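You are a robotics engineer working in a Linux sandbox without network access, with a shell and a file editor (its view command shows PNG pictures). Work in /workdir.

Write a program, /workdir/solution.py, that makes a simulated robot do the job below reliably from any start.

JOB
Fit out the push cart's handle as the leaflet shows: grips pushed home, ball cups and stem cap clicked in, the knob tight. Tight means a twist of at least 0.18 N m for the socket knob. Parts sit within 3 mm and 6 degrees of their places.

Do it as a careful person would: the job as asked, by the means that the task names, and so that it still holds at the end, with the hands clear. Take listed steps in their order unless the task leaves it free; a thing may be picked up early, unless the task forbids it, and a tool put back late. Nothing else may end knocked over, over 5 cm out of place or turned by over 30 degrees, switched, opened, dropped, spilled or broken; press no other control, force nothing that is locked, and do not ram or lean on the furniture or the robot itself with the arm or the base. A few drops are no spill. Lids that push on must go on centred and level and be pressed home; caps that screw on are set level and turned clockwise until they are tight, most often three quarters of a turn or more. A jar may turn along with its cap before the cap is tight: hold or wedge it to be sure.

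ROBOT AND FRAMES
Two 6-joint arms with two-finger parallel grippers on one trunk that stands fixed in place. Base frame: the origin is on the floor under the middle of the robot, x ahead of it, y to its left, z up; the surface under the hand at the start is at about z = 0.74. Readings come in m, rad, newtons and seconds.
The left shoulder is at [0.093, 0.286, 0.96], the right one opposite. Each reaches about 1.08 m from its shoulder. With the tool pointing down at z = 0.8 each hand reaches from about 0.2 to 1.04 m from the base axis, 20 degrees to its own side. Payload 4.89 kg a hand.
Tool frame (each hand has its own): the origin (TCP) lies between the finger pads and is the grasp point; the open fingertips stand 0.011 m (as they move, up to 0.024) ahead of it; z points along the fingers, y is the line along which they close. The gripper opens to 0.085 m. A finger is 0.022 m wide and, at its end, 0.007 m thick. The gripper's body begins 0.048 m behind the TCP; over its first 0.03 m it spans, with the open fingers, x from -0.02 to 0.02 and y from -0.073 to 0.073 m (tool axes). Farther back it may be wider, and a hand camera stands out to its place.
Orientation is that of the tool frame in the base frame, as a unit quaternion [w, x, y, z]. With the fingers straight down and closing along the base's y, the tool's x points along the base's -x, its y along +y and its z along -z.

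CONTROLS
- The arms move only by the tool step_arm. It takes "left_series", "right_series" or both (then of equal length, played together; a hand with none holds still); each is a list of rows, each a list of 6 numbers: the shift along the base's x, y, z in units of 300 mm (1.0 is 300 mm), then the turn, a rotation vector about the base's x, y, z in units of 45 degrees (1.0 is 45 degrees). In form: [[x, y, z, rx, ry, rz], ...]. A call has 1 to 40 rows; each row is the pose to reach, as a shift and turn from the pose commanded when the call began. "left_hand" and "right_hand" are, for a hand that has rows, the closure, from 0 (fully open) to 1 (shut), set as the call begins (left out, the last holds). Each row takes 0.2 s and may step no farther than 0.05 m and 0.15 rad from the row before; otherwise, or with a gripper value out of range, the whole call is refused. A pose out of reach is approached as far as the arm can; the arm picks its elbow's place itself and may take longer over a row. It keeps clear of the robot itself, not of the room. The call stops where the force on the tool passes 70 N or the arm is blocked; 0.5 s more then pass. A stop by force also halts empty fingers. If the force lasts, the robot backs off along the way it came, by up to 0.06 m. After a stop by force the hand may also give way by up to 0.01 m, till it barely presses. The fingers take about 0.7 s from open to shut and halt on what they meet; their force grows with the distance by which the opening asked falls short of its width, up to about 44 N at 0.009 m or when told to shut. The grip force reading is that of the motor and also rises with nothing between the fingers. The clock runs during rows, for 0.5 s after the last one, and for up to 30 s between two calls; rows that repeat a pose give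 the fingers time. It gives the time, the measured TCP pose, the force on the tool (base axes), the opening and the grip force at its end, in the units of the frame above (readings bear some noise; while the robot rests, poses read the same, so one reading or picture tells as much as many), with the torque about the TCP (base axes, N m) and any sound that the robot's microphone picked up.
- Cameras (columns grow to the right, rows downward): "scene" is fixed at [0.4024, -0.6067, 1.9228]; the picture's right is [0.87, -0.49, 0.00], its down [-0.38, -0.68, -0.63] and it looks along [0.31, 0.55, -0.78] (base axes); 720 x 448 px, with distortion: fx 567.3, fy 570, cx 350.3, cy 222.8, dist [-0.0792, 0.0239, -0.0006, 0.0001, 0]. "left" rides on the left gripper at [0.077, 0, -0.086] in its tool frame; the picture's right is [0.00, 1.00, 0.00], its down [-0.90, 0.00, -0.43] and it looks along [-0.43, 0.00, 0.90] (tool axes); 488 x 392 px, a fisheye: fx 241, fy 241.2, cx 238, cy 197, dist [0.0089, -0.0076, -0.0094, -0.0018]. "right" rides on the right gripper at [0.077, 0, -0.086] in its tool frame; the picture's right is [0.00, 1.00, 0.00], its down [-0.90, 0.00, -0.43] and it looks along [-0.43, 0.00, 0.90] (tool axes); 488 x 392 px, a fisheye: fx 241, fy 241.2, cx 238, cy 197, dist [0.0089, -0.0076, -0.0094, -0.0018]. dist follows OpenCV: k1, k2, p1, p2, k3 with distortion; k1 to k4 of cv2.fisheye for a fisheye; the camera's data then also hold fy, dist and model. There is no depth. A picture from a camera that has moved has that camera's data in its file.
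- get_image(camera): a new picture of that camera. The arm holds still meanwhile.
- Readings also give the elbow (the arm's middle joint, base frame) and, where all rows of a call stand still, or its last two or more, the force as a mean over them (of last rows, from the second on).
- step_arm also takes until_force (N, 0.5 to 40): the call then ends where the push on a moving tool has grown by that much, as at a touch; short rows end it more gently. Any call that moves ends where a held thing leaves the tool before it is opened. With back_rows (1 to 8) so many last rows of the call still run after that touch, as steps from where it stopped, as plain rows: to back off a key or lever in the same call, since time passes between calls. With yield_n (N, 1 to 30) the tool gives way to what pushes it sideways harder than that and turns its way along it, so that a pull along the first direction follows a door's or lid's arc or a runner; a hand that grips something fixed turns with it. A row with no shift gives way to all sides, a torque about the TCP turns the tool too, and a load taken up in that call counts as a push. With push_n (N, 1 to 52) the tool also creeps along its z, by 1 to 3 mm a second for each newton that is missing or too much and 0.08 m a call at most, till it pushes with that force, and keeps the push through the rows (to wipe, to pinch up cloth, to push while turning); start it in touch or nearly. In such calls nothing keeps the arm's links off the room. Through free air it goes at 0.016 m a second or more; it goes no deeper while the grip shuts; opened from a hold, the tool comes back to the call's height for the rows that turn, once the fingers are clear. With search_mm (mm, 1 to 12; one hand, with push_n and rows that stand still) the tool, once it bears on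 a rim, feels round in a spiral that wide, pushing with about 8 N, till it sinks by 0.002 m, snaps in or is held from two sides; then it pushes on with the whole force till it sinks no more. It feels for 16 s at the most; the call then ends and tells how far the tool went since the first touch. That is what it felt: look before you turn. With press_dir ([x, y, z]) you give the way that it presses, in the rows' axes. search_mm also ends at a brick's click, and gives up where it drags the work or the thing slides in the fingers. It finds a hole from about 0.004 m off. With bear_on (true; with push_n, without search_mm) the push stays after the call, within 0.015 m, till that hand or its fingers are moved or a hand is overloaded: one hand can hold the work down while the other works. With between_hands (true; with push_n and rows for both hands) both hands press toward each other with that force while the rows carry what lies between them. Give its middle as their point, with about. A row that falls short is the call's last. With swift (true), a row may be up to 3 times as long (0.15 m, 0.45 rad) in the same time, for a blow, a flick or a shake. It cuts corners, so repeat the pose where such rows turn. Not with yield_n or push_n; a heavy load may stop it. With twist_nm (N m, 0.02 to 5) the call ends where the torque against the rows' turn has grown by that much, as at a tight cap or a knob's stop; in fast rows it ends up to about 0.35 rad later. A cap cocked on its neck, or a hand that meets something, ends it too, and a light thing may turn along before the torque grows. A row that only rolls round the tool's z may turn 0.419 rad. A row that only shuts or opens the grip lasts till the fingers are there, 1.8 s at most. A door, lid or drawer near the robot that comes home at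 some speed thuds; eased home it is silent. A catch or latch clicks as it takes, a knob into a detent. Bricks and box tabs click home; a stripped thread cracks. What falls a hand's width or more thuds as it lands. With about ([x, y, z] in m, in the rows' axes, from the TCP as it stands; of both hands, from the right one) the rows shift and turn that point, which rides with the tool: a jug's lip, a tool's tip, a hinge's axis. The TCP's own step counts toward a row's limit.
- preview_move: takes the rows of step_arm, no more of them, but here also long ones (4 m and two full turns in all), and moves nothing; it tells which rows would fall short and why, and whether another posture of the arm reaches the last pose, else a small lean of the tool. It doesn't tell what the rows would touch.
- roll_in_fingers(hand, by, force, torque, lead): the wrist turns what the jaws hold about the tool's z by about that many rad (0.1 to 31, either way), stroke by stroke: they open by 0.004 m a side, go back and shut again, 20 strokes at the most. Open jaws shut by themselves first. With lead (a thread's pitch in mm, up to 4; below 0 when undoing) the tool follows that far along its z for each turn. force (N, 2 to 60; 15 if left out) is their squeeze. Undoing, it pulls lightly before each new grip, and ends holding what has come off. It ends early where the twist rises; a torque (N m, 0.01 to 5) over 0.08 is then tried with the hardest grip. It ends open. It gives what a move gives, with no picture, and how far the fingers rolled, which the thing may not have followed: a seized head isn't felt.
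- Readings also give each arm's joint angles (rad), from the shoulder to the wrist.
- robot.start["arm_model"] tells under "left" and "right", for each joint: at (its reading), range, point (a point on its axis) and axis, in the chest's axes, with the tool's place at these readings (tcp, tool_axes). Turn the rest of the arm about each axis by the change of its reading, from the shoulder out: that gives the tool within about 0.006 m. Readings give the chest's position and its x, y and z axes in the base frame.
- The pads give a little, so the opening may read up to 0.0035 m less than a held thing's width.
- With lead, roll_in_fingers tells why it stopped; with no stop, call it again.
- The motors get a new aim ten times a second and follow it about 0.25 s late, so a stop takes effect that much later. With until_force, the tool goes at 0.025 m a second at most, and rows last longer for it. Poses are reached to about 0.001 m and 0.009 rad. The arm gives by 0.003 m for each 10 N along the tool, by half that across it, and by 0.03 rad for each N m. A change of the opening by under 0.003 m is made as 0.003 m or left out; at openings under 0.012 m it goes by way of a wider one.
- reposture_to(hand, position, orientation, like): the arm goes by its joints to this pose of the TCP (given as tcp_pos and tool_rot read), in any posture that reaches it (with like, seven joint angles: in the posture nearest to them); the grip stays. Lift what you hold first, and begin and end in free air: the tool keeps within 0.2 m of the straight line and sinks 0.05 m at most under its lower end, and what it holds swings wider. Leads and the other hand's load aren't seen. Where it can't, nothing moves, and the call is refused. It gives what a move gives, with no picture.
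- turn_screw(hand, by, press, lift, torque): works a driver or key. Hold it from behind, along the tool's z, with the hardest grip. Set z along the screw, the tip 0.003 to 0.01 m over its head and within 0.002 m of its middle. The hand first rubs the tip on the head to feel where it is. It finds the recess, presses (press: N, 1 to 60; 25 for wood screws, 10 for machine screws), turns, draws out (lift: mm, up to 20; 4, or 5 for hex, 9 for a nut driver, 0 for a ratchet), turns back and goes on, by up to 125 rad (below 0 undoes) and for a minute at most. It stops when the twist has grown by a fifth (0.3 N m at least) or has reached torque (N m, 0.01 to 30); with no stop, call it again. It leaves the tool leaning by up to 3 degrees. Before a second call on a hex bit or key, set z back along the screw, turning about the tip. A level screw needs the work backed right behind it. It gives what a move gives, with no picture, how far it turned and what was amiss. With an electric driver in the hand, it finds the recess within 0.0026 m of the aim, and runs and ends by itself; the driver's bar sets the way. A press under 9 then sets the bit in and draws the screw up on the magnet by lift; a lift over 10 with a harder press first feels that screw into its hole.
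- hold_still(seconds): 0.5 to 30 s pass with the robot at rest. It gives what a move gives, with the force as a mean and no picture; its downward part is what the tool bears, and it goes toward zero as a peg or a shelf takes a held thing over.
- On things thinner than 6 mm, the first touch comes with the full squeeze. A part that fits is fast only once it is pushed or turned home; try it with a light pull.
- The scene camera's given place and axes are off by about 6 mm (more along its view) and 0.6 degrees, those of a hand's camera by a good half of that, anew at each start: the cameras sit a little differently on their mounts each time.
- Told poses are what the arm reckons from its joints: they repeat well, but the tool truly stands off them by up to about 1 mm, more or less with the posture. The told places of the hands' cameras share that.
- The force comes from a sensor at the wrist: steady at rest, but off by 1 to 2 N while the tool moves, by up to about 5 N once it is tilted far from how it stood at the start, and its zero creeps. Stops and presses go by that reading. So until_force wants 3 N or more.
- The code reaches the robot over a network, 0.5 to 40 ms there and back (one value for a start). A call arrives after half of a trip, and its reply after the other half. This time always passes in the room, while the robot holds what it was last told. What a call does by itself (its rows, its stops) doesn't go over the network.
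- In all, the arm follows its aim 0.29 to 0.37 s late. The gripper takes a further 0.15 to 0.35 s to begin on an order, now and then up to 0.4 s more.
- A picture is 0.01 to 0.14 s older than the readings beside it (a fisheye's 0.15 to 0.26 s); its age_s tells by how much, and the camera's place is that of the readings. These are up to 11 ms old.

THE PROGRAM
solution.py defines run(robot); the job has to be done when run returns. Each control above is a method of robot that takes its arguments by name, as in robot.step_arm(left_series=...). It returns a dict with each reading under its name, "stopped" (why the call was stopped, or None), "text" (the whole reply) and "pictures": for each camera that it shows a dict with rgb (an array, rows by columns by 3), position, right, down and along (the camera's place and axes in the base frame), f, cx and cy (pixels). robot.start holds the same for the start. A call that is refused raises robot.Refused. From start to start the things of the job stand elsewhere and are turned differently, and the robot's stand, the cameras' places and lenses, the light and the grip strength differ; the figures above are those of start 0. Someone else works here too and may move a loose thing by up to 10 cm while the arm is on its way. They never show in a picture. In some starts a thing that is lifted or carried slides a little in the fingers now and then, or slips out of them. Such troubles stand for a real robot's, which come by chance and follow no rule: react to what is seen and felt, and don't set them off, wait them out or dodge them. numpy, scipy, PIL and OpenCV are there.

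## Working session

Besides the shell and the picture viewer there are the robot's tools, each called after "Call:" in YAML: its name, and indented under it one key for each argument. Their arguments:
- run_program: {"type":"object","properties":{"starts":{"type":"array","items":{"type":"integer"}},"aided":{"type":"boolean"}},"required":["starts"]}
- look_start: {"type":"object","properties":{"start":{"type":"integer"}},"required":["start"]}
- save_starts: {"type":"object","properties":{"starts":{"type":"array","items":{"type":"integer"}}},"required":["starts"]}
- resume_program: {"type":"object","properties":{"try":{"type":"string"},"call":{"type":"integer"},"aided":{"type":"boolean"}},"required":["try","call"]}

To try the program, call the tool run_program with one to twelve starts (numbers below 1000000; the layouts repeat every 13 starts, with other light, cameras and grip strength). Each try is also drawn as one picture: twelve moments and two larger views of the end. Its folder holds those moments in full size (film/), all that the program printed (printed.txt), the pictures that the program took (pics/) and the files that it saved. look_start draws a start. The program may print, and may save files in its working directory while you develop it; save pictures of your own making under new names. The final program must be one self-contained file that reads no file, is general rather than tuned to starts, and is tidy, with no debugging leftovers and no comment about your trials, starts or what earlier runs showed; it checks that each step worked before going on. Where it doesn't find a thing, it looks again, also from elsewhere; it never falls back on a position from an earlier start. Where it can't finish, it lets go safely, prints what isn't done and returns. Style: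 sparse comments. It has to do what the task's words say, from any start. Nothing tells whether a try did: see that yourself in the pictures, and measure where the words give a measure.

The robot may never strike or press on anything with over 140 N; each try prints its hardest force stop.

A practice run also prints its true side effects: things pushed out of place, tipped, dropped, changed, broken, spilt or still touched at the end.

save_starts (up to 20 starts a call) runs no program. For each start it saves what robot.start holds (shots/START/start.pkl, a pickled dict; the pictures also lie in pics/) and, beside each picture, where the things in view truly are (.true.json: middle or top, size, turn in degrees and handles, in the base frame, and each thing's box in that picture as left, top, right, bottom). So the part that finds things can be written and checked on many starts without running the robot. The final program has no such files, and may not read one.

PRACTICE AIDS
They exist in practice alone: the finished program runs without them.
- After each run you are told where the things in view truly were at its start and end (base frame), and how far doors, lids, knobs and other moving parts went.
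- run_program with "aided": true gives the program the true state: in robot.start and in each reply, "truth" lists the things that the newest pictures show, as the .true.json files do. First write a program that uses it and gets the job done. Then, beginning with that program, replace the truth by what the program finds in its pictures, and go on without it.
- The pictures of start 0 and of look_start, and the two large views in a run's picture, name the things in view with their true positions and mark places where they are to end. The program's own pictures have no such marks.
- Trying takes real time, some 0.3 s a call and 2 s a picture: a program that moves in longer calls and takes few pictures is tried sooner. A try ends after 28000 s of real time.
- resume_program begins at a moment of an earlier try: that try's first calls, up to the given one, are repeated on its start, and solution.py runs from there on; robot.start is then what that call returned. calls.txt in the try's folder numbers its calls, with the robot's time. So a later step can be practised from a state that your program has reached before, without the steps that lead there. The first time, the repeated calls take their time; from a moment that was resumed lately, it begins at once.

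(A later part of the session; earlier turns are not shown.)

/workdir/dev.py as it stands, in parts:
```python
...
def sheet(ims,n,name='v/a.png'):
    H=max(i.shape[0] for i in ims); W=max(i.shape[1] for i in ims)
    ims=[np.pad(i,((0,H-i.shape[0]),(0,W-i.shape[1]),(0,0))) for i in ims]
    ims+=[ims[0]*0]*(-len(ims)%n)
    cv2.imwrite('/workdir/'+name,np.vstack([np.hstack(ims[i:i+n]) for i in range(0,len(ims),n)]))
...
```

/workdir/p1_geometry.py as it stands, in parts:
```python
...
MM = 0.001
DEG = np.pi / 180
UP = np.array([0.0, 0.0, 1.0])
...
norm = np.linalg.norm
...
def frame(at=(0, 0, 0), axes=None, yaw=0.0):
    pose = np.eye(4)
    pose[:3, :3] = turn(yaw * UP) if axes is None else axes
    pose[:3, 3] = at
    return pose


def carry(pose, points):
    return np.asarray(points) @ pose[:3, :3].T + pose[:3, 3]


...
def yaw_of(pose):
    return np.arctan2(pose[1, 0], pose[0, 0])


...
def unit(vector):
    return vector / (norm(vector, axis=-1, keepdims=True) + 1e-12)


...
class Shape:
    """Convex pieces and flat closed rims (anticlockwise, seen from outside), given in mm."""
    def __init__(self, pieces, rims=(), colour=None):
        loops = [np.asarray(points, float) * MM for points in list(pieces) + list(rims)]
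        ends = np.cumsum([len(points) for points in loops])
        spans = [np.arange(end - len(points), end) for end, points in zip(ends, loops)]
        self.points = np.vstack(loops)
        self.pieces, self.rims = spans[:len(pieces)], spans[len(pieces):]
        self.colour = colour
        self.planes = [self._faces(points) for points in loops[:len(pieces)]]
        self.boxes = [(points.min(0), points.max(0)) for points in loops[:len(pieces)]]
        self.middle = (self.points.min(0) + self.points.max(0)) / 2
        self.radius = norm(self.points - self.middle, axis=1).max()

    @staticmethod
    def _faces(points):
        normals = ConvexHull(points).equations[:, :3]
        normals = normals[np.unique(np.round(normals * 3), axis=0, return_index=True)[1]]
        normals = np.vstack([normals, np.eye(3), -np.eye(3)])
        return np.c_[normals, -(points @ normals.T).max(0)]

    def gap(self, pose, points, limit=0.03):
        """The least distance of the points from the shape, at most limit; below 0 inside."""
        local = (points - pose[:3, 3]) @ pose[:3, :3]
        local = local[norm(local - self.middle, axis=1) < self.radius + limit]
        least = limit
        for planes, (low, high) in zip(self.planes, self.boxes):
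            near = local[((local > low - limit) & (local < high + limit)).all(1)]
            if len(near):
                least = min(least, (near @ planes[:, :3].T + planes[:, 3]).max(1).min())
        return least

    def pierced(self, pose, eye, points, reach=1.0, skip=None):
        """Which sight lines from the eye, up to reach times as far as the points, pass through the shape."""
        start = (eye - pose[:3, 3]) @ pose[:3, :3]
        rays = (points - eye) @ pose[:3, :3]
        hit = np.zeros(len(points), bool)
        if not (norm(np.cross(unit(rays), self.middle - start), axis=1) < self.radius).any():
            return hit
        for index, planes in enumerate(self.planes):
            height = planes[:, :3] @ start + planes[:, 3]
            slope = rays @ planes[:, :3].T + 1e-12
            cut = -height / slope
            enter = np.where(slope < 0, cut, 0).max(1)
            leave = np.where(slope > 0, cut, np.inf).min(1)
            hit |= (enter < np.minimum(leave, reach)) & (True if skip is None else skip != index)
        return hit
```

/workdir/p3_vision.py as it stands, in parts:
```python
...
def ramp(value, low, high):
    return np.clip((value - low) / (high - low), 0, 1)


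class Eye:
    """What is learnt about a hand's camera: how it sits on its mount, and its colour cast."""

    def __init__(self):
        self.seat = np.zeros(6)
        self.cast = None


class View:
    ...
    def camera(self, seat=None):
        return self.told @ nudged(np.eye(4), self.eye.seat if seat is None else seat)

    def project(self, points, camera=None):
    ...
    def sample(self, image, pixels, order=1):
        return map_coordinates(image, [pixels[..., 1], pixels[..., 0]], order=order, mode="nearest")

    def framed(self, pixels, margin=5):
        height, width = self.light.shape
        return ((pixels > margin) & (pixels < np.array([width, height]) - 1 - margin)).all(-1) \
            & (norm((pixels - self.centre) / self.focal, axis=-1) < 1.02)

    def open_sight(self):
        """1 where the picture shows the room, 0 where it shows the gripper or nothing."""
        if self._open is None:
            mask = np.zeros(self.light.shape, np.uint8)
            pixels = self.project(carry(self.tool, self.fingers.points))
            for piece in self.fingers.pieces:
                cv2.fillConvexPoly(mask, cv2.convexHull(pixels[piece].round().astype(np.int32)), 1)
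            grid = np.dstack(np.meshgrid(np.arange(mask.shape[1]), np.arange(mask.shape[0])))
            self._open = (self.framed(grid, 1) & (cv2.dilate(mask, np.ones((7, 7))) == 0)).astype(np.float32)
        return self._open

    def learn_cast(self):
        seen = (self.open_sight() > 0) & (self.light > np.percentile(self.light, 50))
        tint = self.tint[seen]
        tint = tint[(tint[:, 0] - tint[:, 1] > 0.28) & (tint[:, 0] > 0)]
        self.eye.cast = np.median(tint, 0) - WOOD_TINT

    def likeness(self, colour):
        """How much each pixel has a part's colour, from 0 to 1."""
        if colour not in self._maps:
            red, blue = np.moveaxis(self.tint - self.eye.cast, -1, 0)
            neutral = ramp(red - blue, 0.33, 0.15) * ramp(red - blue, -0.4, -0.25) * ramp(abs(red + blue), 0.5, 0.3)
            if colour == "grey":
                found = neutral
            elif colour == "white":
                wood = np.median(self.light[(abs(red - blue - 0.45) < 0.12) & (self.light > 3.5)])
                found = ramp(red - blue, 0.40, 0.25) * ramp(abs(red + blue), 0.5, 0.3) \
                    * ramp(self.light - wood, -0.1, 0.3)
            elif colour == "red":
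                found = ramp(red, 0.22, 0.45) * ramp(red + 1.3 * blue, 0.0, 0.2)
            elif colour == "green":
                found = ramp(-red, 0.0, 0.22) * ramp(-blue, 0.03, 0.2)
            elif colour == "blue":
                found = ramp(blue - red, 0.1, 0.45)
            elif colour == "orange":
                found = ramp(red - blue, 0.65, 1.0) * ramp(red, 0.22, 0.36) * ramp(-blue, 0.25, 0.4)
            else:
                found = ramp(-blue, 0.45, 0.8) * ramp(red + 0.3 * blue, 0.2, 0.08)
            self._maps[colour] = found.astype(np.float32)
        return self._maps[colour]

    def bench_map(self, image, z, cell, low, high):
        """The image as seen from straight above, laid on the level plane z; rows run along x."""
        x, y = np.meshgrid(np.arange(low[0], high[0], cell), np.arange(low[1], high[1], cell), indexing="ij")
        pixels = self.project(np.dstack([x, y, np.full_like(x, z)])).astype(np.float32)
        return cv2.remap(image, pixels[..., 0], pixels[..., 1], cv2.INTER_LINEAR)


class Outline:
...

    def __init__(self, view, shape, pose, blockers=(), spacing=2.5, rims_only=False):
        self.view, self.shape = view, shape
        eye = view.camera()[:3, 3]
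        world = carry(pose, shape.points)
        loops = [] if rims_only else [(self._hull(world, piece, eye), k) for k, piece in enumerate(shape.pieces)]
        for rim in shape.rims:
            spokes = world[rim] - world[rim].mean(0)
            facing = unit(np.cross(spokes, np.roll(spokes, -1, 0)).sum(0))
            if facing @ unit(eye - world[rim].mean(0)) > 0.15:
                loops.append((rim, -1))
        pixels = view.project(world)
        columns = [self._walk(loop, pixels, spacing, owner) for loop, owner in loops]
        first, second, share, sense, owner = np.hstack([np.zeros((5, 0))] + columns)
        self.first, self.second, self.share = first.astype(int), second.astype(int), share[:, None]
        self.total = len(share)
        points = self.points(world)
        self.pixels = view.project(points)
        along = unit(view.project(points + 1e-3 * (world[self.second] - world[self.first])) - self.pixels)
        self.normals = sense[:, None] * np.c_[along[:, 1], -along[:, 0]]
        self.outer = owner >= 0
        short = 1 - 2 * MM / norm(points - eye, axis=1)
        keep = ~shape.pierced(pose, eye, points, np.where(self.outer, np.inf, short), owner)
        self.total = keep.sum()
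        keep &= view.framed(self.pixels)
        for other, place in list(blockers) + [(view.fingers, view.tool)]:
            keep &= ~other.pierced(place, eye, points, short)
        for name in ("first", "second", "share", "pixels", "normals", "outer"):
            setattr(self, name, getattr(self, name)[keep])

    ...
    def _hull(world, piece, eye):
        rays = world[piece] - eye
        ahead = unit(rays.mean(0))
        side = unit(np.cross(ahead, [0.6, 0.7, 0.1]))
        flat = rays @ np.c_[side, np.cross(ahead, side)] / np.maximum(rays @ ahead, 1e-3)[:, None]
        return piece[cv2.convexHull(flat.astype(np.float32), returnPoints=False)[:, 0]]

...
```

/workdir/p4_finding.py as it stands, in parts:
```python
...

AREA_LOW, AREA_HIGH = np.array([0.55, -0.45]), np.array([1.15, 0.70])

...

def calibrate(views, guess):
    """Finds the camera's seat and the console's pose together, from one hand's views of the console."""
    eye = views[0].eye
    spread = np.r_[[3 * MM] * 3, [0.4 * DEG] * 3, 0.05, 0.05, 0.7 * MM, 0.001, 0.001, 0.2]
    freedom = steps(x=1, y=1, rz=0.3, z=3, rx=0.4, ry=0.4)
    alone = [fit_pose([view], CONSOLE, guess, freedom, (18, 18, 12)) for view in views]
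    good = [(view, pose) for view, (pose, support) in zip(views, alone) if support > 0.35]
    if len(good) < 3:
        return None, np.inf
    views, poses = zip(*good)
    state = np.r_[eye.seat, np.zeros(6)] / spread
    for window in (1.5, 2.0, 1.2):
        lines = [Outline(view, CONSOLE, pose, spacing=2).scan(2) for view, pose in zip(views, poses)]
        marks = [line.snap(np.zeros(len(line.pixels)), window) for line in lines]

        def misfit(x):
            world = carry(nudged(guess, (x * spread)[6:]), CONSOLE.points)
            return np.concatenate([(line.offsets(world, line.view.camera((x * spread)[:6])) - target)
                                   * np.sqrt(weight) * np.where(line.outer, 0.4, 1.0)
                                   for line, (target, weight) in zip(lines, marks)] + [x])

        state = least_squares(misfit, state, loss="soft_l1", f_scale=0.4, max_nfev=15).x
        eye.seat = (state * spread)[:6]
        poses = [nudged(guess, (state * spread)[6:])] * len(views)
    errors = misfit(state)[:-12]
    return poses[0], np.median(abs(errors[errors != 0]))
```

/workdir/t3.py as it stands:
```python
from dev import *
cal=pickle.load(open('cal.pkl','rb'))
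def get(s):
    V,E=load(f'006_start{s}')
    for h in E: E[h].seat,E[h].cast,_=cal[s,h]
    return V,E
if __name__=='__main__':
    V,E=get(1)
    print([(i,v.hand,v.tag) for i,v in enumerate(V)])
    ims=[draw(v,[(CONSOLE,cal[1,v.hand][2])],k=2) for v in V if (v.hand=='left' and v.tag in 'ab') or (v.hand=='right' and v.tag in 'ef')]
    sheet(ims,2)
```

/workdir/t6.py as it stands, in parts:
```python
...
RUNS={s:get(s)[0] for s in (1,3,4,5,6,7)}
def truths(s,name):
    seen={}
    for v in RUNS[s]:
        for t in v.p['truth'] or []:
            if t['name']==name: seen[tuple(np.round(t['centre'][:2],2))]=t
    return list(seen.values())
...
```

View /workdir/v/a.png

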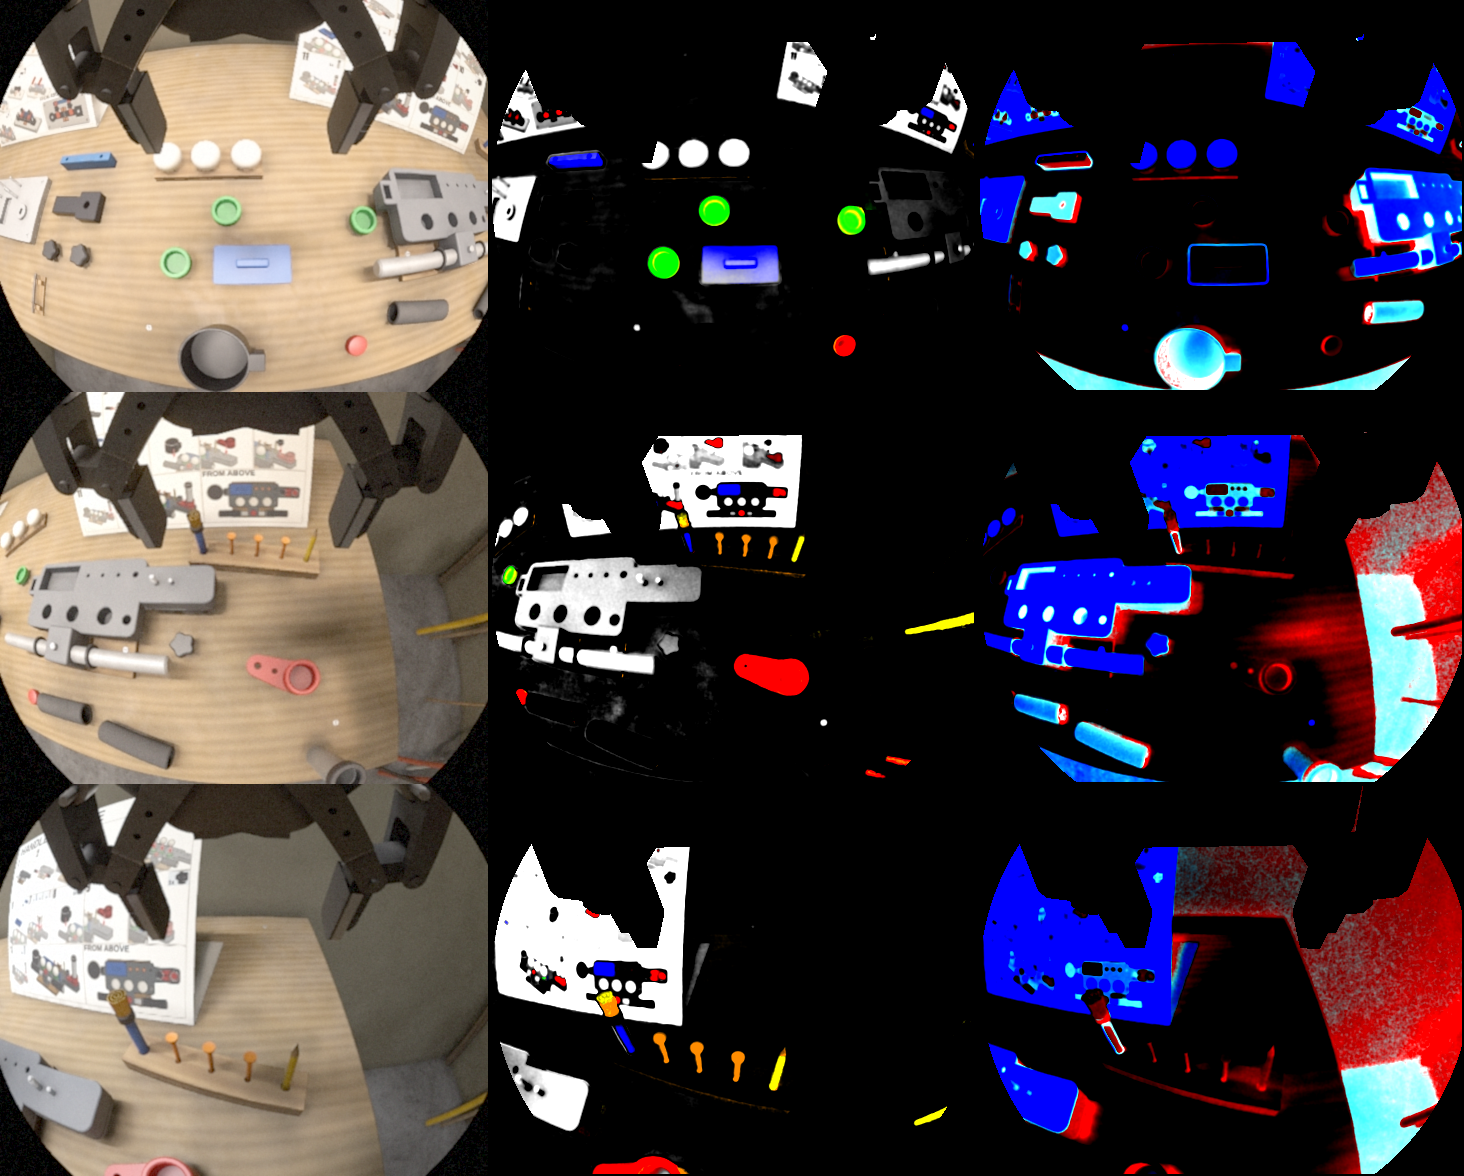

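View /workdir/v/b.png

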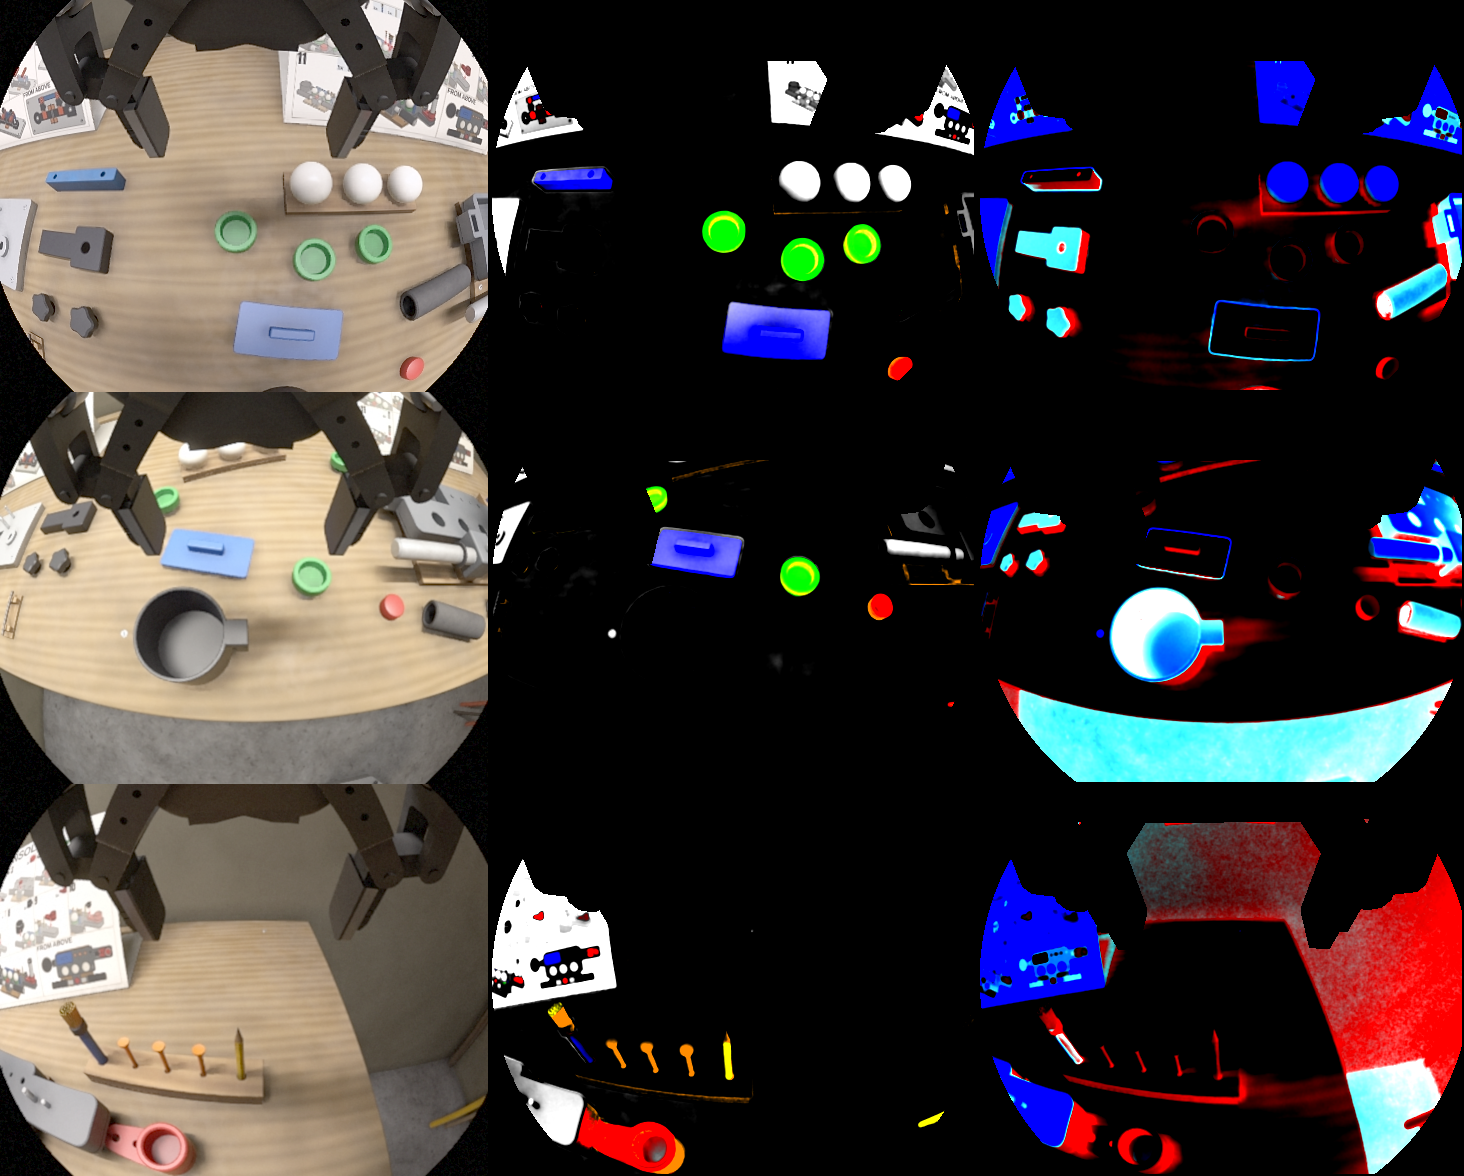

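```bash
cd /workdir && python3 - <<'EOF'
s=open('p1_geometry.py').read()
a=s.index('    def gap(self'); b=s.index('    def pierced')
s=s[:a]+'''    def distances(self, pose, points, limit=0.03):
        """About how far each point is from the shape, at most limit; below 0 inside."""
        local = (points - pose[:3, 3]) @ pose[:3, :3]
        found = np.full(len(points), limit)
        close = np.flatnonzero(norm(local - self.middle, axis=1) < self.radius + limit)
        for planes, (low, high) in zip(self.planes, self.boxes):
            near = close[((local[close] > low - limit) & (local[close] < high + limit)).all(1)]
            found[near] = np.minimum(found[near], (local[near] @ planes[:, :3].T + planes[:, 3]).max(1))
        return found

    def skin(self, spacing):
        """Points spread over the surface."""
        found = []
        for piece in self.pieces:
            for a, b, c in self.points[piece][ConvexHull(self.points[piece]).simplices]:
                count = int(max(norm(a - b), norm(b - c), norm(c - a)) / spacing * 1.5) + 1
                u, v = np.tril_indices(count + 1)
                found.append(a + np.outer(u, b - a) / count + np.outer(v, c - b) / count)
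        found = np.vstack(found)
        outermost = found[np.argsort(-norm(found - self.middle, axis=1))]
        return outermost[np.unique(np.round(outermost / spacing), axis=0, return_index=True)[1]]

    def core(self):
        """Points well inside the first piece, which bears the shape's colour."""
        points = self.points[self.pieces[0]]
        picks = np.random.default_rng(0).integers(len(points), size=(2, 120))
        mix = np.linspace(0, 1, 120)[:, None]
        return 0.8 * (mix * points[picks[0]] + (1 - mix) * points[picks[1]]) + 0.2 * points.mean(0)

'''+s[b:]
open('p1_geometry.py','w').write(s)

s=open('p3_vision.py').read()
s=s.replace('''class Eye:''','''def contour(world, piece, eye):
    """Those of a convex piece's points that form its outline as seen from the eye."""
    rays = world[piece] - eye
    ahead = unit(rays.mean(0))
    side = unit(np.cross(ahead, [0.6, 0.7, 0.1]))
    flat = rays @ np.c_[side, np.cross(ahead, side)] / np.maximum(rays @ ahead, 1e-3)[:, None]
    return piece[cv2.convexHull(flat.astype(np.float32), returnPoints=False)[:, 0]]


class Eye:''')
a=s.index('    @staticmethod\n    def _hull'); b=s.index('    @staticmethod\n    def _walk')
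s=s[:a]+s[b:]
s=s.replace('self._hull(','contour(').replace(', rims_only=False','').replace('loops = [] if rims_only else [','loops = [')
a=s.index('    def open_sight'); b=s.index('    def learn_cast')
s=s[:a]+'''    def cover(self, things, margin):
        """True where the picture shows one of the things, each a shape with its pose."""
        mask = np.zeros(self.light.shape, np.uint8)
        eye = self.camera()[:3, 3]
        for shape, pose in things:
            world = carry(pose, shape.points)
            for piece in shape.pieces:
                loop = world[contour(world, piece, eye)]
                edges = loop[:, None] + np.arange(6)[:, None] / 6 * (np.roll(loop, -1, 0) - loop)[:, None]
                cv2.fillPoly(mask, [(self.project(edges.reshape(-1, 3)) * 16).round().astype(np.int32)], 1, shift=4)
        return cv2.dilate(mask, np.ones((2 * margin + 1, 2 * margin + 1))) > 0

    def open_sight(self):
        """1 where the picture shows the room, 0 where it shows the gripper or nothing."""
        if self._open is None:
            grid = np.dstack(np.meshgrid(np.arange(self.light.shape[1]), np.arange(self.light.shape[0])))
            self._open = (self.framed(grid, 1) & ~self.cover([(self.fingers, self.tool)], 3)).astype(np.float32)
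        return self._open

    def visible(self, points, blockers):
        pixels = self.project(points)
        seen = self.framed(pixels) & (self.sample(self.open_sight(), pixels, 0) > 0)
        for shape, pose in blockers:
            seen &= ~shape.pierced(pose, self.camera()[:3, 3], points)
        return seen

    def filling(self, shape, pose, blockers=()):
        """The share of a thing that should be in sight, and how much of that has its colour."""
        points = carry(pose, shape.core())
        seen = self.visible(points, blockers)
        like = self.sample(self.likeness(shape.colour), self.project(points))
        return seen.mean(), like[seen].sum() / max(seen.sum(), 1)

'''+s[b:]
a=s.index('            if colour == "grey":'); b=s.index('            elif colour == "red":')
s=s[:a]+'''            wood = ramp(abs(red - blue - 0.45), 0.22, 0.15) * ramp(abs(red + blue + 0.11), 0.25, 0.15) \\
                * ramp(self.light, 2.8, 3.3)
            brighter = self.light - np.median(self.light[wood > 0.5]) if (wood > 0.5).any() else 0
            if colour == "wood":
                found = wood
            elif colour == "grey":
                found = neutral
            elif colour == "dark":
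                found = np.maximum(neutral * ramp(brighter, 0.6, 0.35),
                                   ramp(brighter, -0.9, -1.5) * ramp(np.hypot(red, blue), 0.6, 0.4))
            elif colour == "white":
                found = ramp(red - blue, 0.40, 0.25) * ramp(abs(red + blue), 0.5, 0.3) * ramp(brighter, -0.1, 0.3)
'''+s[b:]
s=s.replace('''found = ramp(red - blue, 0.65, 1.0) * ramp(red, 0.22, 0.36) * ramp(-blue, 0.25, 0.4)''','''found = ramp(red - blue, 0.65, 1.0) * ramp(red, 0.22, 0.36) * ramp(red + 1.5 * blue, 0.0, -0.2)''')
s=s.replace('''found = ramp(-blue, 0.45, 0.8) * ramp(red + 0.3 * blue, 0.2, 0.08)''','''found = ramp(-blue, 0.45, 0.8) * ramp(red + 0.3 * blue, 0.2, 0.08) * ramp(red, -0.1, 0.05)''')
s=s.replace('''found = ramp(red, 0.22, 0.45) * ramp(red + 1.3 * blue, 0.0, 0.2)''','''found = ramp(red, 0.22, 0.45) * ramp(red + 1.3 * blue, -0.05, 0.15)''')
open('p3_vision.py','w').write(s)

s=open('p4_finding.py').read()
a=s.index('AREA_LOW'); b=s.index('def calibrate')
s=s[:a]+'''AREA_LOW, AREA_HIGH = np.array([0.5, -0.5]), np.array([1.2, 0.75])


def evidence(views, colour, levels, cell, low, high, known=()):
    """For each level, a plan from -1 to 1 of whether the views show that colour there."""
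    free = [view.open_sight() * ~view.cover(known, 2) for view in views]
    layers = [np.dstack([sight, sight * view.likeness(colour)]) for view, sight in zip(views, free)]
    sums = [sum(view.bench_map(layer, z, cell, low, high) for view, layer in zip(views, layers)) for z in levels]
    return [(2 * total[..., 1] - total[..., 0]) / np.maximum(total[..., 0], 1) for total in sums]


def spot(views, shape, rest, period, known=(), low=AREA_LOW, high=AREA_HIGH, cell=2 * MM, most=6):
    """Rough poses of a thing, turned about the vertical from its pose at rest, the likeliest first."""
    heights = carry(rest, shape.points[shape.pieces[0]])[:, 2]
    levels = heights.min() + np.array([0.5, 0.9]) * np.ptp(heights)
    plans = evidence(views, shape.colour, levels, cell, low, high, known)
    half = int(norm(carry(rest, shape.points)[:, :2], axis=1).max() / cell) + 7
    grid = np.indices((2 * half + 1, 2 * half + 1)).reshape(2, -1).T * cell - half * cell
    cuts = [shape.distances(rest, np.c_[grid, np.full(len(grid), z)]).reshape(2 * half + 1, -1) for z in levels]
    masks = [(ramp(cut, cell / 2, -cell / 2), ramp(abs(cut - 7 * MM), 5 * MM, 3 * MM)) for cut in cuts]
    kernels = [(inside / inside.sum() - around / around.sum()).astype(np.float32) for inside, around in masks]
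    yaws = np.arange(0, period, min(3.0 / half, 12 * DEG)) if period else [0.0]
    spins = [cv2.getRotationMatrix2D((half, half), yaw / DEG, 1) for yaw in yaws]
    best, which = np.full(plans[0].shape, -1.0), np.zeros(plans[0].shape)
    for yaw, spin in zip(yaws, spins):
        score = sum(cv2.filter2D(plan, -1, cv2.warpAffine(kernel, spin, kernel.shape), borderType=cv2.BORDER_CONSTANT)
                    for plan, kernel in zip(plans, kernels)) / 4
        which[score > best], best = yaw, np.maximum(best, score)
    peaks = np.argwhere((best == maximum_filter(best, 11)) & (best > 0.2))
    peaks = sorted(peaks, key=lambda peak: -best[tuple(peak)])[:most]
    return [(frame([*(low + peak * cell), 0], yaw=which[tuple(peak)]) @ rest, best[tuple(peak)]) for peak in peaks]


def region(mask, cell):
    """The corners, in mm, of the hull round each patch of a plan, the largest patch first."""
    patches = cv2.findContours(mask.astype(np.uint8), cv2.RETR_EXTERNAL, cv2.CHAIN_APPROX_SIMPLE)[0]
    return [(cv2.convexHull(patch)[:, 0, ::-1] * cell + AREA_LOW) / MM
            for patch in sorted(patches, key=cv2.contourArea, reverse=True) if cv2.contourArea(patch) > 50]


def spot_bench(views):
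    cell = 4 * MM
    wood = evidence(views, "wood", [BENCH], cell, AREA_LOW, AREA_HIGH)[0] > 0.1
    corners = np.vstack(region(cv2.morphologyEx(wood.astype(np.uint8), cv2.MORPH_OPEN, np.ones((9, 9))), cell))
    return Shape([np.vstack([np.c_[corners, np.full(len(corners), z)] for z in (0, 2000)])])


def spot_leaflets(views, known):
    """What to keep out of: the space behind the foot of each leaflet, which leans back."""
    cell = 4 * MM
    paper = (evidence(views, "white", [BENCH], cell, AREA_LOW, AREA_HIGH, known)[0] > 0.1).astype(np.uint8)
    paper[:int((0.95 - AREA_LOW[0]) / cell)] = 0
    paper = cv2.morphologyEx(cv2.morphologyEx(paper, cv2.MORPH_CLOSE, np.ones((3, 9))), cv2.MORPH_OPEN, np.ones((3, 25)))
    feet = [np.c_[corners, np.zeros(len(corners))] for corners in region(paper, cell)]
    return [(Shape([np.vstack([foot, foot + [150, 0, 300], foot + [300, 0, 0]])]), frame(BENCH * UP)) for foot in feet]


'''+s[b:]
open('p4_finding.py','w').write(s)
EOF
cat > t12.py <<'EOF'
from t6 import *
K={'foam grip':(GRIP,16.5,np.pi),'stem cap':(CAP,0,0),'ball cup':(CUP,0,0),'golf ball':(BALL,30,0),'console lid':(LID,0,np.pi),'golf tee':(TEE,5,0),'score pencil':(PENCIL,5,0),'club brush':(BRUSH,5,0),'drink holder':(HOLDER,0,2*np.pi),'umbrella socket':(SOCKET,0,2*np.pi),'umbrella tube':(TUBE,0,0),'knob':(KNOB,0,0)}
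for s in RUNS:
    V=RUNS[s]; t0=time.time()
    c=spot(V[:2],CONSOLE,frame(DECK*UP),2*np.pi,cell=4*MM,most=2); print(s,[(p[:2,3],round(yaw_of(p)/DEG),round(sc,2)) for p,sc in c],time.time()-t0)
    known=[(CONSOLE,cal[s,'left'][2])]
    for n,(sh,z,per) in K.items():
        t0=time.time()
        c=spot(V,sh,frame([0,0,BENCH+z*MM]),per,known,most=5); T=truths(s,n)
        def err(p):
            q=carry(p,sh.middle)
            return min([norm(q[:2]-t['centre'][:2])*1e3 for t in T]+[999])
        print('  ',n,' '.join(f'{sc:.2f}:'+(f'*{err(p):.0f}' if err(p)<12 else f'({p[0,3]:.2f},{p[1,3]:.2f})') for p,sc in c),round(time.time()-t0,1))
    b=spot_bench(V); print(b.boxes[0]); print([l.boxes[0] for l,_ in spot_leaflets(V,known)])
EOF
time python3 t12.py
```

```text
1 [(array([0.812, 0.092]), 0, np.float64(0.62)), (array([0.872, 0.092]), -180, np.float64(0.58))] 0.635101318359375
   foam grip 0.76:*2 0.75:*1 0.56:(0.84,0.67) 0.46:(0.64,0.43) 0.45:(0.77,0.68) 1.2
   stem cap 0.91:*1 0.64:(0.87,-0.14) 0.42:(0.54,-0.17) 0.35:(0.84,-0.18) 0.26:(0.59,-0.28) 0.4
   ball cup 0.85:(0.83,0.24) 0.85:*0 0.78:(0.84,0.43) 0.24:(0.80,-0.00) 0.24:(0.85,-0.10) 0.4
   golf ball 0.58:*4 0.55:*5 0.54:*5 0.36:(1.00,-0.07) 0.34:(1.15,0.67) 0.4
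   console lid 0.92:*1 0.41:(0.94,0.69) 0.27:(0.87,-0.06) 0.25:(0.88,0.17) 0.22:(0.81,0.03) 1.1
   golf tee 0.69:*1 0.68:*1 0.66:*1 0.46:(0.79,-0.49) 0.45:(0.79,-0.47) 0.4
   score pencil 0.76:*1 0.60:(0.79,-0.44) 0.52:(0.79,-0.49) 0.52:(0.79,-0.40) 0.42:(0.78,-0.37) 0.4
   club brush 0.51:*6 0.35:(0.76,0.24) 0.33:(0.91,0.61) 0.32:(0.75,-0.06) 0.25:(0.76,0.20) 0.4
   drink holder 0.80:*4 0.39:(0.84,0.64) 0.37:(0.68,-0.04) 0.35:(0.57,0.51) 0.35:(0.69,0.15) 1.8
   umbrella socket 0.77:*4 0.71:*2 0.52:(0.87,-0.23) 0.29:(0.63,0.29) 0.29:(0.69,0.23) 1.5
   umbrella tube 0.49:*3 0.46:(0.76,-0.20) 0.40:(0.64,0.43) 0.39:(1.04,0.06) 0.38:(0.66,0.40) 0.4
   knob 0.76:(0.77,0.66) 0.68:(0.77,0.72) 0.63:(0.68,-0.07) 0.55:(0.69,0.20) 0.54:(0.76,-0.21) 0.3
(array([ 0.5, -0.5,  0. ]), array([1.196, 0.748, 2.   ]))
[(array([ 1.004, -0.12 ,  0.   ]), array([1.496, 0.36 , 0.3  ])), (array([0.948, 0.444, 0.   ]), array([1.272, 0.612, 0.3  ]))]
3 [(array([0.808, 0.092]), 0, np.float64(0.61)), (array([0.868, 0.092]), -180, np.float64(0.54))] 0.6215305328369141
   foam grip 0.76:*1 0.68:*2 0.58:(0.84,0.67) 0.57:(0.62,-0.27) 0.47:(0.76,0.68) 1.2
   stem cap 0.90:*1 0.60:(0.76,-0.16) 0.43:(0.54,-0.16) 0.36:(0.58,-0.30) 0.35:(0.73,-0.23) 0.4
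   ball cup 0.80:*2 0.78:(0.89,0.32) 0.73:(0.86,0.46) 0.24:(0.80,-0.00) 0.23:(0.85,-0.10) 0.4
   golf ball 0.61:*2 0.60:*3 0.57:*4 0.39:(1.00,-0.24) 0.37:(1.15,0.67) 0.4
   console lid 0.91:*2 0.44:(0.94,0.69) 0.27:(0.87,-0.06) 0.24:(0.88,0.17) 0.22:(0.81,0.03) 1.1
   golf tee 0.68:*0 0.67:*1 0.67:*0 0.47:(0.74,0.21) 0.41:(0.79,-0.42) 0.4
   score pencil 0.74:*1 0.57:(0.78,-0.44) 0.57:(0.78,-0.45) 0.53:(0.78,-0.41) 0.53:(0.78,-0.47) 0.4
   club brush 0.44:*4 0.38:(0.75,0.24) 0.33:(0.75,-0.06) 0.32:(0.91,0.61) 0.27:(0.91,0.69) 0.4
   drink holder 0.79:*2 0.39:(0.83,0.64) 0.36:(0.57,0.52) 0.35:(0.57,0.55) 0.33:(0.82,-0.38) 1.8
   umbrella socket 0.76:*1 0.68:*3 0.67:(0.73,-0.25) 0.30:(0.64,0.24) 0.30:(0.68,0.15) 1.6
   umbrella tube 0.45:(0.62,-0.27) 0.37:(0.66,0.39) 0.35:(0.59,0.46) 0.33:(1.17,-0.02) 0.32:(0.99,0.61) 0.4
   knob 0.83:(0.78,-0.07) 0.77:(0.77,0.66) 0.68:(0.77,0.72) 0.54:(0.67,0.08) 0.54:(0.67,0.15) 0.3
(array([ 0.56, -0.5 ,  0.  ]), array([1.196, 0.748, 2.   ]))
[(array([ 0.988, -0.316,  0.   ]), array([1.496, 0.212, 0.3  ])), (array([1.028, 0.388, 0.   ]), array([1.384, 0.588, 0.3  ])), (array([ 1.044, -0.284,  0.   ]), array([ 1.352, -0.144,  0.3  ]))]
4 [(array([0.812, 0.092]), 0, np.float64(0.62)), (array([0.872, 0.088]), -180, np.float64(0.59))] 0.6493921279907227
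   foam grip 0.77:*2 0.76:*3 0.57:(0.85,0.67) 0.48:(0.76,0.68) 0.47:(0.76,-0.28) 1.3
   stem cap 0.89:*1 0.64:(0.80,-0.13) 0.40:(0.53,-0.17) 0.31:(0.56,-0.41) 0.30:(0.56,-0.32) 0.4
   ball cup 0.93:*1 0.84:(0.88,0.29) 0.78:(0.85,0.45) 0.24:(0.85,-0.10) 0.24:(0.80,-0.00) 0.4
   golf ball 0.60:*3 0.52:*6 0.51:*3 0.37:(1.01,-0.15) 0.34:(1.15,0.67) 0.4
   console lid 0.94:*1 0.43:(0.94,0.68) 0.28:(0.87,-0.06) 0.24:(0.88,0.16) 0.22:(0.81,0.03) 1.1
   golf tee 0.70:*0 0.67:*1 0.67:*1 0.43:(0.79,-0.43) 0.42:(0.79,-0.47) 0.4
   score pencil 0.76:*1 0.59:(0.78,-0.45) 0.53:(0.78,-0.47) 0.52:(0.78,-0.42) 0.52:(0.78,-0.40) 0.4
   club brush 0.51:*6 0.37:(0.75,0.24) 0.33:(0.75,-0.06) 0.30:(0.91,0.61) 0.24:(1.03,-0.06) 0.3
   drink holder 0.78:*1 0.42:(0.77,-0.28) 0.39:(0.84,0.64) 0.38:(0.69,0.02) 0.34:(0.69,0.15) 1.7
   umbrella socket 0.78:*1 0.67:*1 0.61:(0.81,-0.22) 0.33:(0.59,-0.29) 0.30:(0.56,-0.36) 1.4
   umbrella tube 0.53:*10 0.37:(1.04,-0.03) 0.35:(0.68,0.40) 0.32:(1.01,0.67) 0.31:(0.59,0.46) 0.3
   knob 0.81:(0.64,-0.10) 0.77:(0.77,0.65) 0.69:(0.77,0.72) 0.58:(0.69,-0.02) 0.56:(0.70,0.19) 0.3
(array([ 0.5, -0.5,  0. ]), array([1.196, 0.748, 2.   ]))
[(array([ 1.008, -0.188,  0.   ]), array([1.496, 0.288, 0.3  ])), (array([0.984, 0.316, 0.   ]), array([1.32 , 0.508, 0.3  ])), (array([ 1.056, -0.104,  0.   ]), array([1.372, 0.004, 0.3  ]))]
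5 [(array([0.808, 0.092]), 0, np.float64(0.59)), (array([0.872, 0.084]), 178, np.float64(0.56))] 0.6242249011993408
   foam grip 0.79:*2 0.74:*1 0.56:(0.84,0.67) 0.47:(0.76,0.68) 0.46:(0.66,0.45) 1.2
   stem cap 0.86:*1 0.63:(0.84,-0.16) 0.38:(0.54,-0.16) 0.30:(0.87,-0.23) 0.29:(0.84,-0.20) 0.4
   ball cup 0.77:*0 0.77:(0.84,0.42) 0.76:(0.85,0.35) 0.24:(0.80,-0.00) 0.23:(0.85,-0.10) 0.4
   golf ball 0.59:*1 0.58:*4 0.52:*3 0.34:(1.15,0.66) 0.33:(1.02,0.03) 0.4
   console lid 0.93:*1 0.44:(0.94,0.69) 0.27:(0.87,-0.06) 0.24:(0.88,0.17) 0.23:(0.81,0.03) 1.1
   golf tee 0.71:*1 0.70:*1 0.68:*2 0.29:(0.74,0.20) 0.28:(0.84,0.22) 0.4
   score pencil 0.74:*0 0.57:(0.78,-0.43) 0.55:(0.79,-0.47) 0.55:(0.79,-0.45) 0.54:(0.79,-0.48) 0.4
   club brush 0.53:*4 0.37:(0.75,0.24) 0.33:(0.91,0.61) 0.32:(0.75,-0.06) 0.29:(0.53,-0.03) 0.3
   drink holder 0.78:*4 0.40:(0.83,0.64) 0.39:(0.57,0.52) 0.39:(0.58,0.49) 0.36:(0.60,-0.47) 1.7
   umbrella socket 0.78:*2 0.68:*2 0.58:(0.87,-0.25) 0.32:(0.68,0.33) 0.32:(0.71,0.27) 1.5
   umbrella tube 0.39:(1.04,0.16) 0.38:(0.67,0.41) 0.38:*10 0.36:(0.59,0.45) 0.31:(1.01,0.67) 0.3
   knob 0.78:(0.74,-0.21) 0.77:(0.77,0.65) 0.69:(0.77,0.72) 0.57:(0.68,0.07) 0.55:(0.78,0.31) 0.3
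(array([ 0.5, -0.5,  0. ]), array([1.196, 0.748, 2.   ]))
[(array([1.012, 0.012, 0.   ]), array([1.496, 0.58 , 0.3  ])), (array([1.072, 0.012, 0.   ]), array([1.388, 0.216, 0.3  ])), (array([0.948, 0.328, 0.   ]), array([1.264, 0.488, 0.3  ]))]
6 [(array([0.812, 0.092]), 0, np.float64(0.63)), (array([0.872, 0.088]), -180, np.float64(0.6))] 0.6118507385253906
   foam grip 0.81:*2 0.73:*2 0.58:(0.84,0.67) 0.45:(0.66,0.45) 0.45:(0.76,0.68) 1.2
   stem cap 0.87:*1 0.59:(0.86,-0.20) 0.42:(0.54,-0.17) 0.34:(0.85,-0.25) 0.32:(0.88,-0.27) 0.4
   ball cup 0.90:*1 0.79:*2 0.78:(0.95,0.25) 0.24:(0.80,-0.00) 0.23:(0.85,-0.10) 0.4
   golf ball 0.63:*2 0.63:*2 0.58:*3 0.38:(1.09,-0.19) 0.31:(1.15,0.66) 0.3
   console lid 0.90:*2 0.40:(0.93,0.69) 0.27:(0.87,-0.06) 0.24:(0.88,0.17) 0.22:(0.81,0.03) 1.0
   golf tee 0.68:*2 0.68:*2 0.68:*2 0.49:(0.79,-0.43) 0.49:(0.79,-0.46) 0.4
   score pencil 0.60:(0.78,-0.44) 0.57:(0.78,-0.42) 0.56:(0.78,-0.46) 0.56:(0.78,-0.40) 0.54:(0.79,-0.49) 0.4
   club brush 0.50:*3 0.36:(0.75,0.24) 0.32:(0.75,-0.06) 0.28:(1.08,-0.09) 0.26:(0.91,0.61) 0.3
   drink holder 0.79:*4 0.39:(0.83,0.64) 0.38:(0.69,-0.01) 0.37:(0.69,-0.02) 0.37:(0.57,0.51) 1.7
   umbrella socket 0.77:*1 0.71:*2 0.56:(0.88,-0.29) 0.33:(0.59,-0.29) 0.30:(0.56,-0.36) 1.4
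   umbrella tube 0.54:*5 0.38:(0.67,0.41) 0.36:(0.59,0.44) 0.34:(1.08,-0.06) 0.31:(0.65,0.44) 0.3
   knob 0.82:(0.72,-0.11) 0.78:(0.76,0.65) 0.71:(0.76,0.72) 0.62:(0.69,0.03) 0.61:(0.68,-0.05) 0.3
(array([ 0.5, -0.5,  0. ]), array([1.196, 0.748, 2.   ]))
[(array([ 1.024, -0.216,  0.   ]), array([1.496, 0.304, 0.3  ])), (array([0.972, 0.4  , 0.   ]), array([1.312, 0.612, 0.3  ])), (array([ 1.132, -0.208,  0.   ]), array([1.452, 0.052, 0.3  ]))]
7 [(array([0.808, 0.092]), 0, np.float64(0.62)), (array([0.872, 0.092]), -180, np.float64(0.59))] 0.5717117786407471
   foam grip 0.82:*1 0.61:*2 0.59:(0.84,0.67) 0.45:(0.76,0.68) 0.39:(0.75,-0.01) 1.1
   stem cap 0.90:*1 0.46:(0.85,-0.12) 0.36:(0.54,-0.17) 0.32:(0.54,-0.45) 0.30:(0.56,-0.41) 0.4
   ball cup 0.79:*1 0.77:(0.85,0.37) 0.67:(0.84,0.43) 0.24:(0.80,-0.00) 0.24:(0.86,0.21) 0.4
   golf ball 0.58:*2 0.57:*2 0.53:*1 0.36:(1.09,-0.04) 0.34:(1.14,0.66) 0.3
   console lid 0.82:*2 0.40:(0.93,0.68) 0.28:(0.87,-0.06) 0.24:(0.88,0.17) 0.22:(0.81,0.03) 1.0
   golf tee 0.70:*1 0.68:*1 0.65:*0 0.44:(0.79,-0.43) 0.40:(0.79,-0.45) 0.4
   score pencil 0.73:*1 0.59:(0.79,-0.44) 0.54:(0.79,-0.46) 0.53:(0.79,-0.49) 0.51:(0.78,-0.39) 0.4
   club brush 0.42:*7 0.36:(0.75,0.24) 0.32:(0.75,0.51) 0.32:(0.75,-0.06) 0.27:(0.91,0.61) 0.3
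   drink holder 0.58:(0.76,0.35) 0.38:(0.83,0.64) 0.37:(0.69,-0.05) 0.37:(0.57,0.55) 0.33:(0.59,-0.20) 1.7
   umbrella socket 0.68:*2 0.64:*4 0.33:(0.59,-0.29) 0.32:(0.54,-0.42) 0.31:(0.56,-0.36) 1.5
   umbrella tube 0.55:*4 0.33:(1.07,0.10) 0.32:(0.59,0.47) 0.31:(0.62,-0.20) 0.30:(1.00,0.63) 0.3
   knob 0.82:(0.67,-0.21) 0.76:(0.76,0.65) 0.69:(0.76,0.72) 0.61:(0.70,-0.10) 0.60:(0.69,-0.02) 0.4
(array([ 0.5, -0.5,  0. ]), array([1.196, 0.748, 2.   ]))
[(array([ 1.108, -0.052,  0.   ]), array([1.496, 0.444, 0.3  ])), (array([ 1.   , -0.052,  0.   ]), array([1.396, 0.424, 0.3  ])), (array([0.948, 0.404, 0.   ]), array([1.276, 0.596, 0.3  ])), (array([1.048, 0.7  , 0.   ]), array([1.368, 0.748, 0.3  ]))]
real	0m56.144s
user	0m52.955s
sys	0m8.395s
```

```bash
cd /workdir && cat > t13.py <<'EOF'
from t6 import *
out=[]
for s in RUNS:
    V=RUNS[s]; known=[(CONSOLE,cal[s,'left'][2])]+[(BALL,frame(t['centre'])) for t in truths(s,'golf ball')]
    a=evidence(V,'wood',[BENCH],3*MM,AREA_LOW,AREA_HIGH)[0]; b=evidence(V,'white',[BENCH],3*MM,AREA_LOW,AREA_HIGH,known)[0]
    out+=[np.dstack([((m[::-1,::-1]+1)*127).astype(np.uint8)]*3) for m in (a,b)]
sheet(out,4)
EOF
python3 t13.py
```

```text
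(no output)
```

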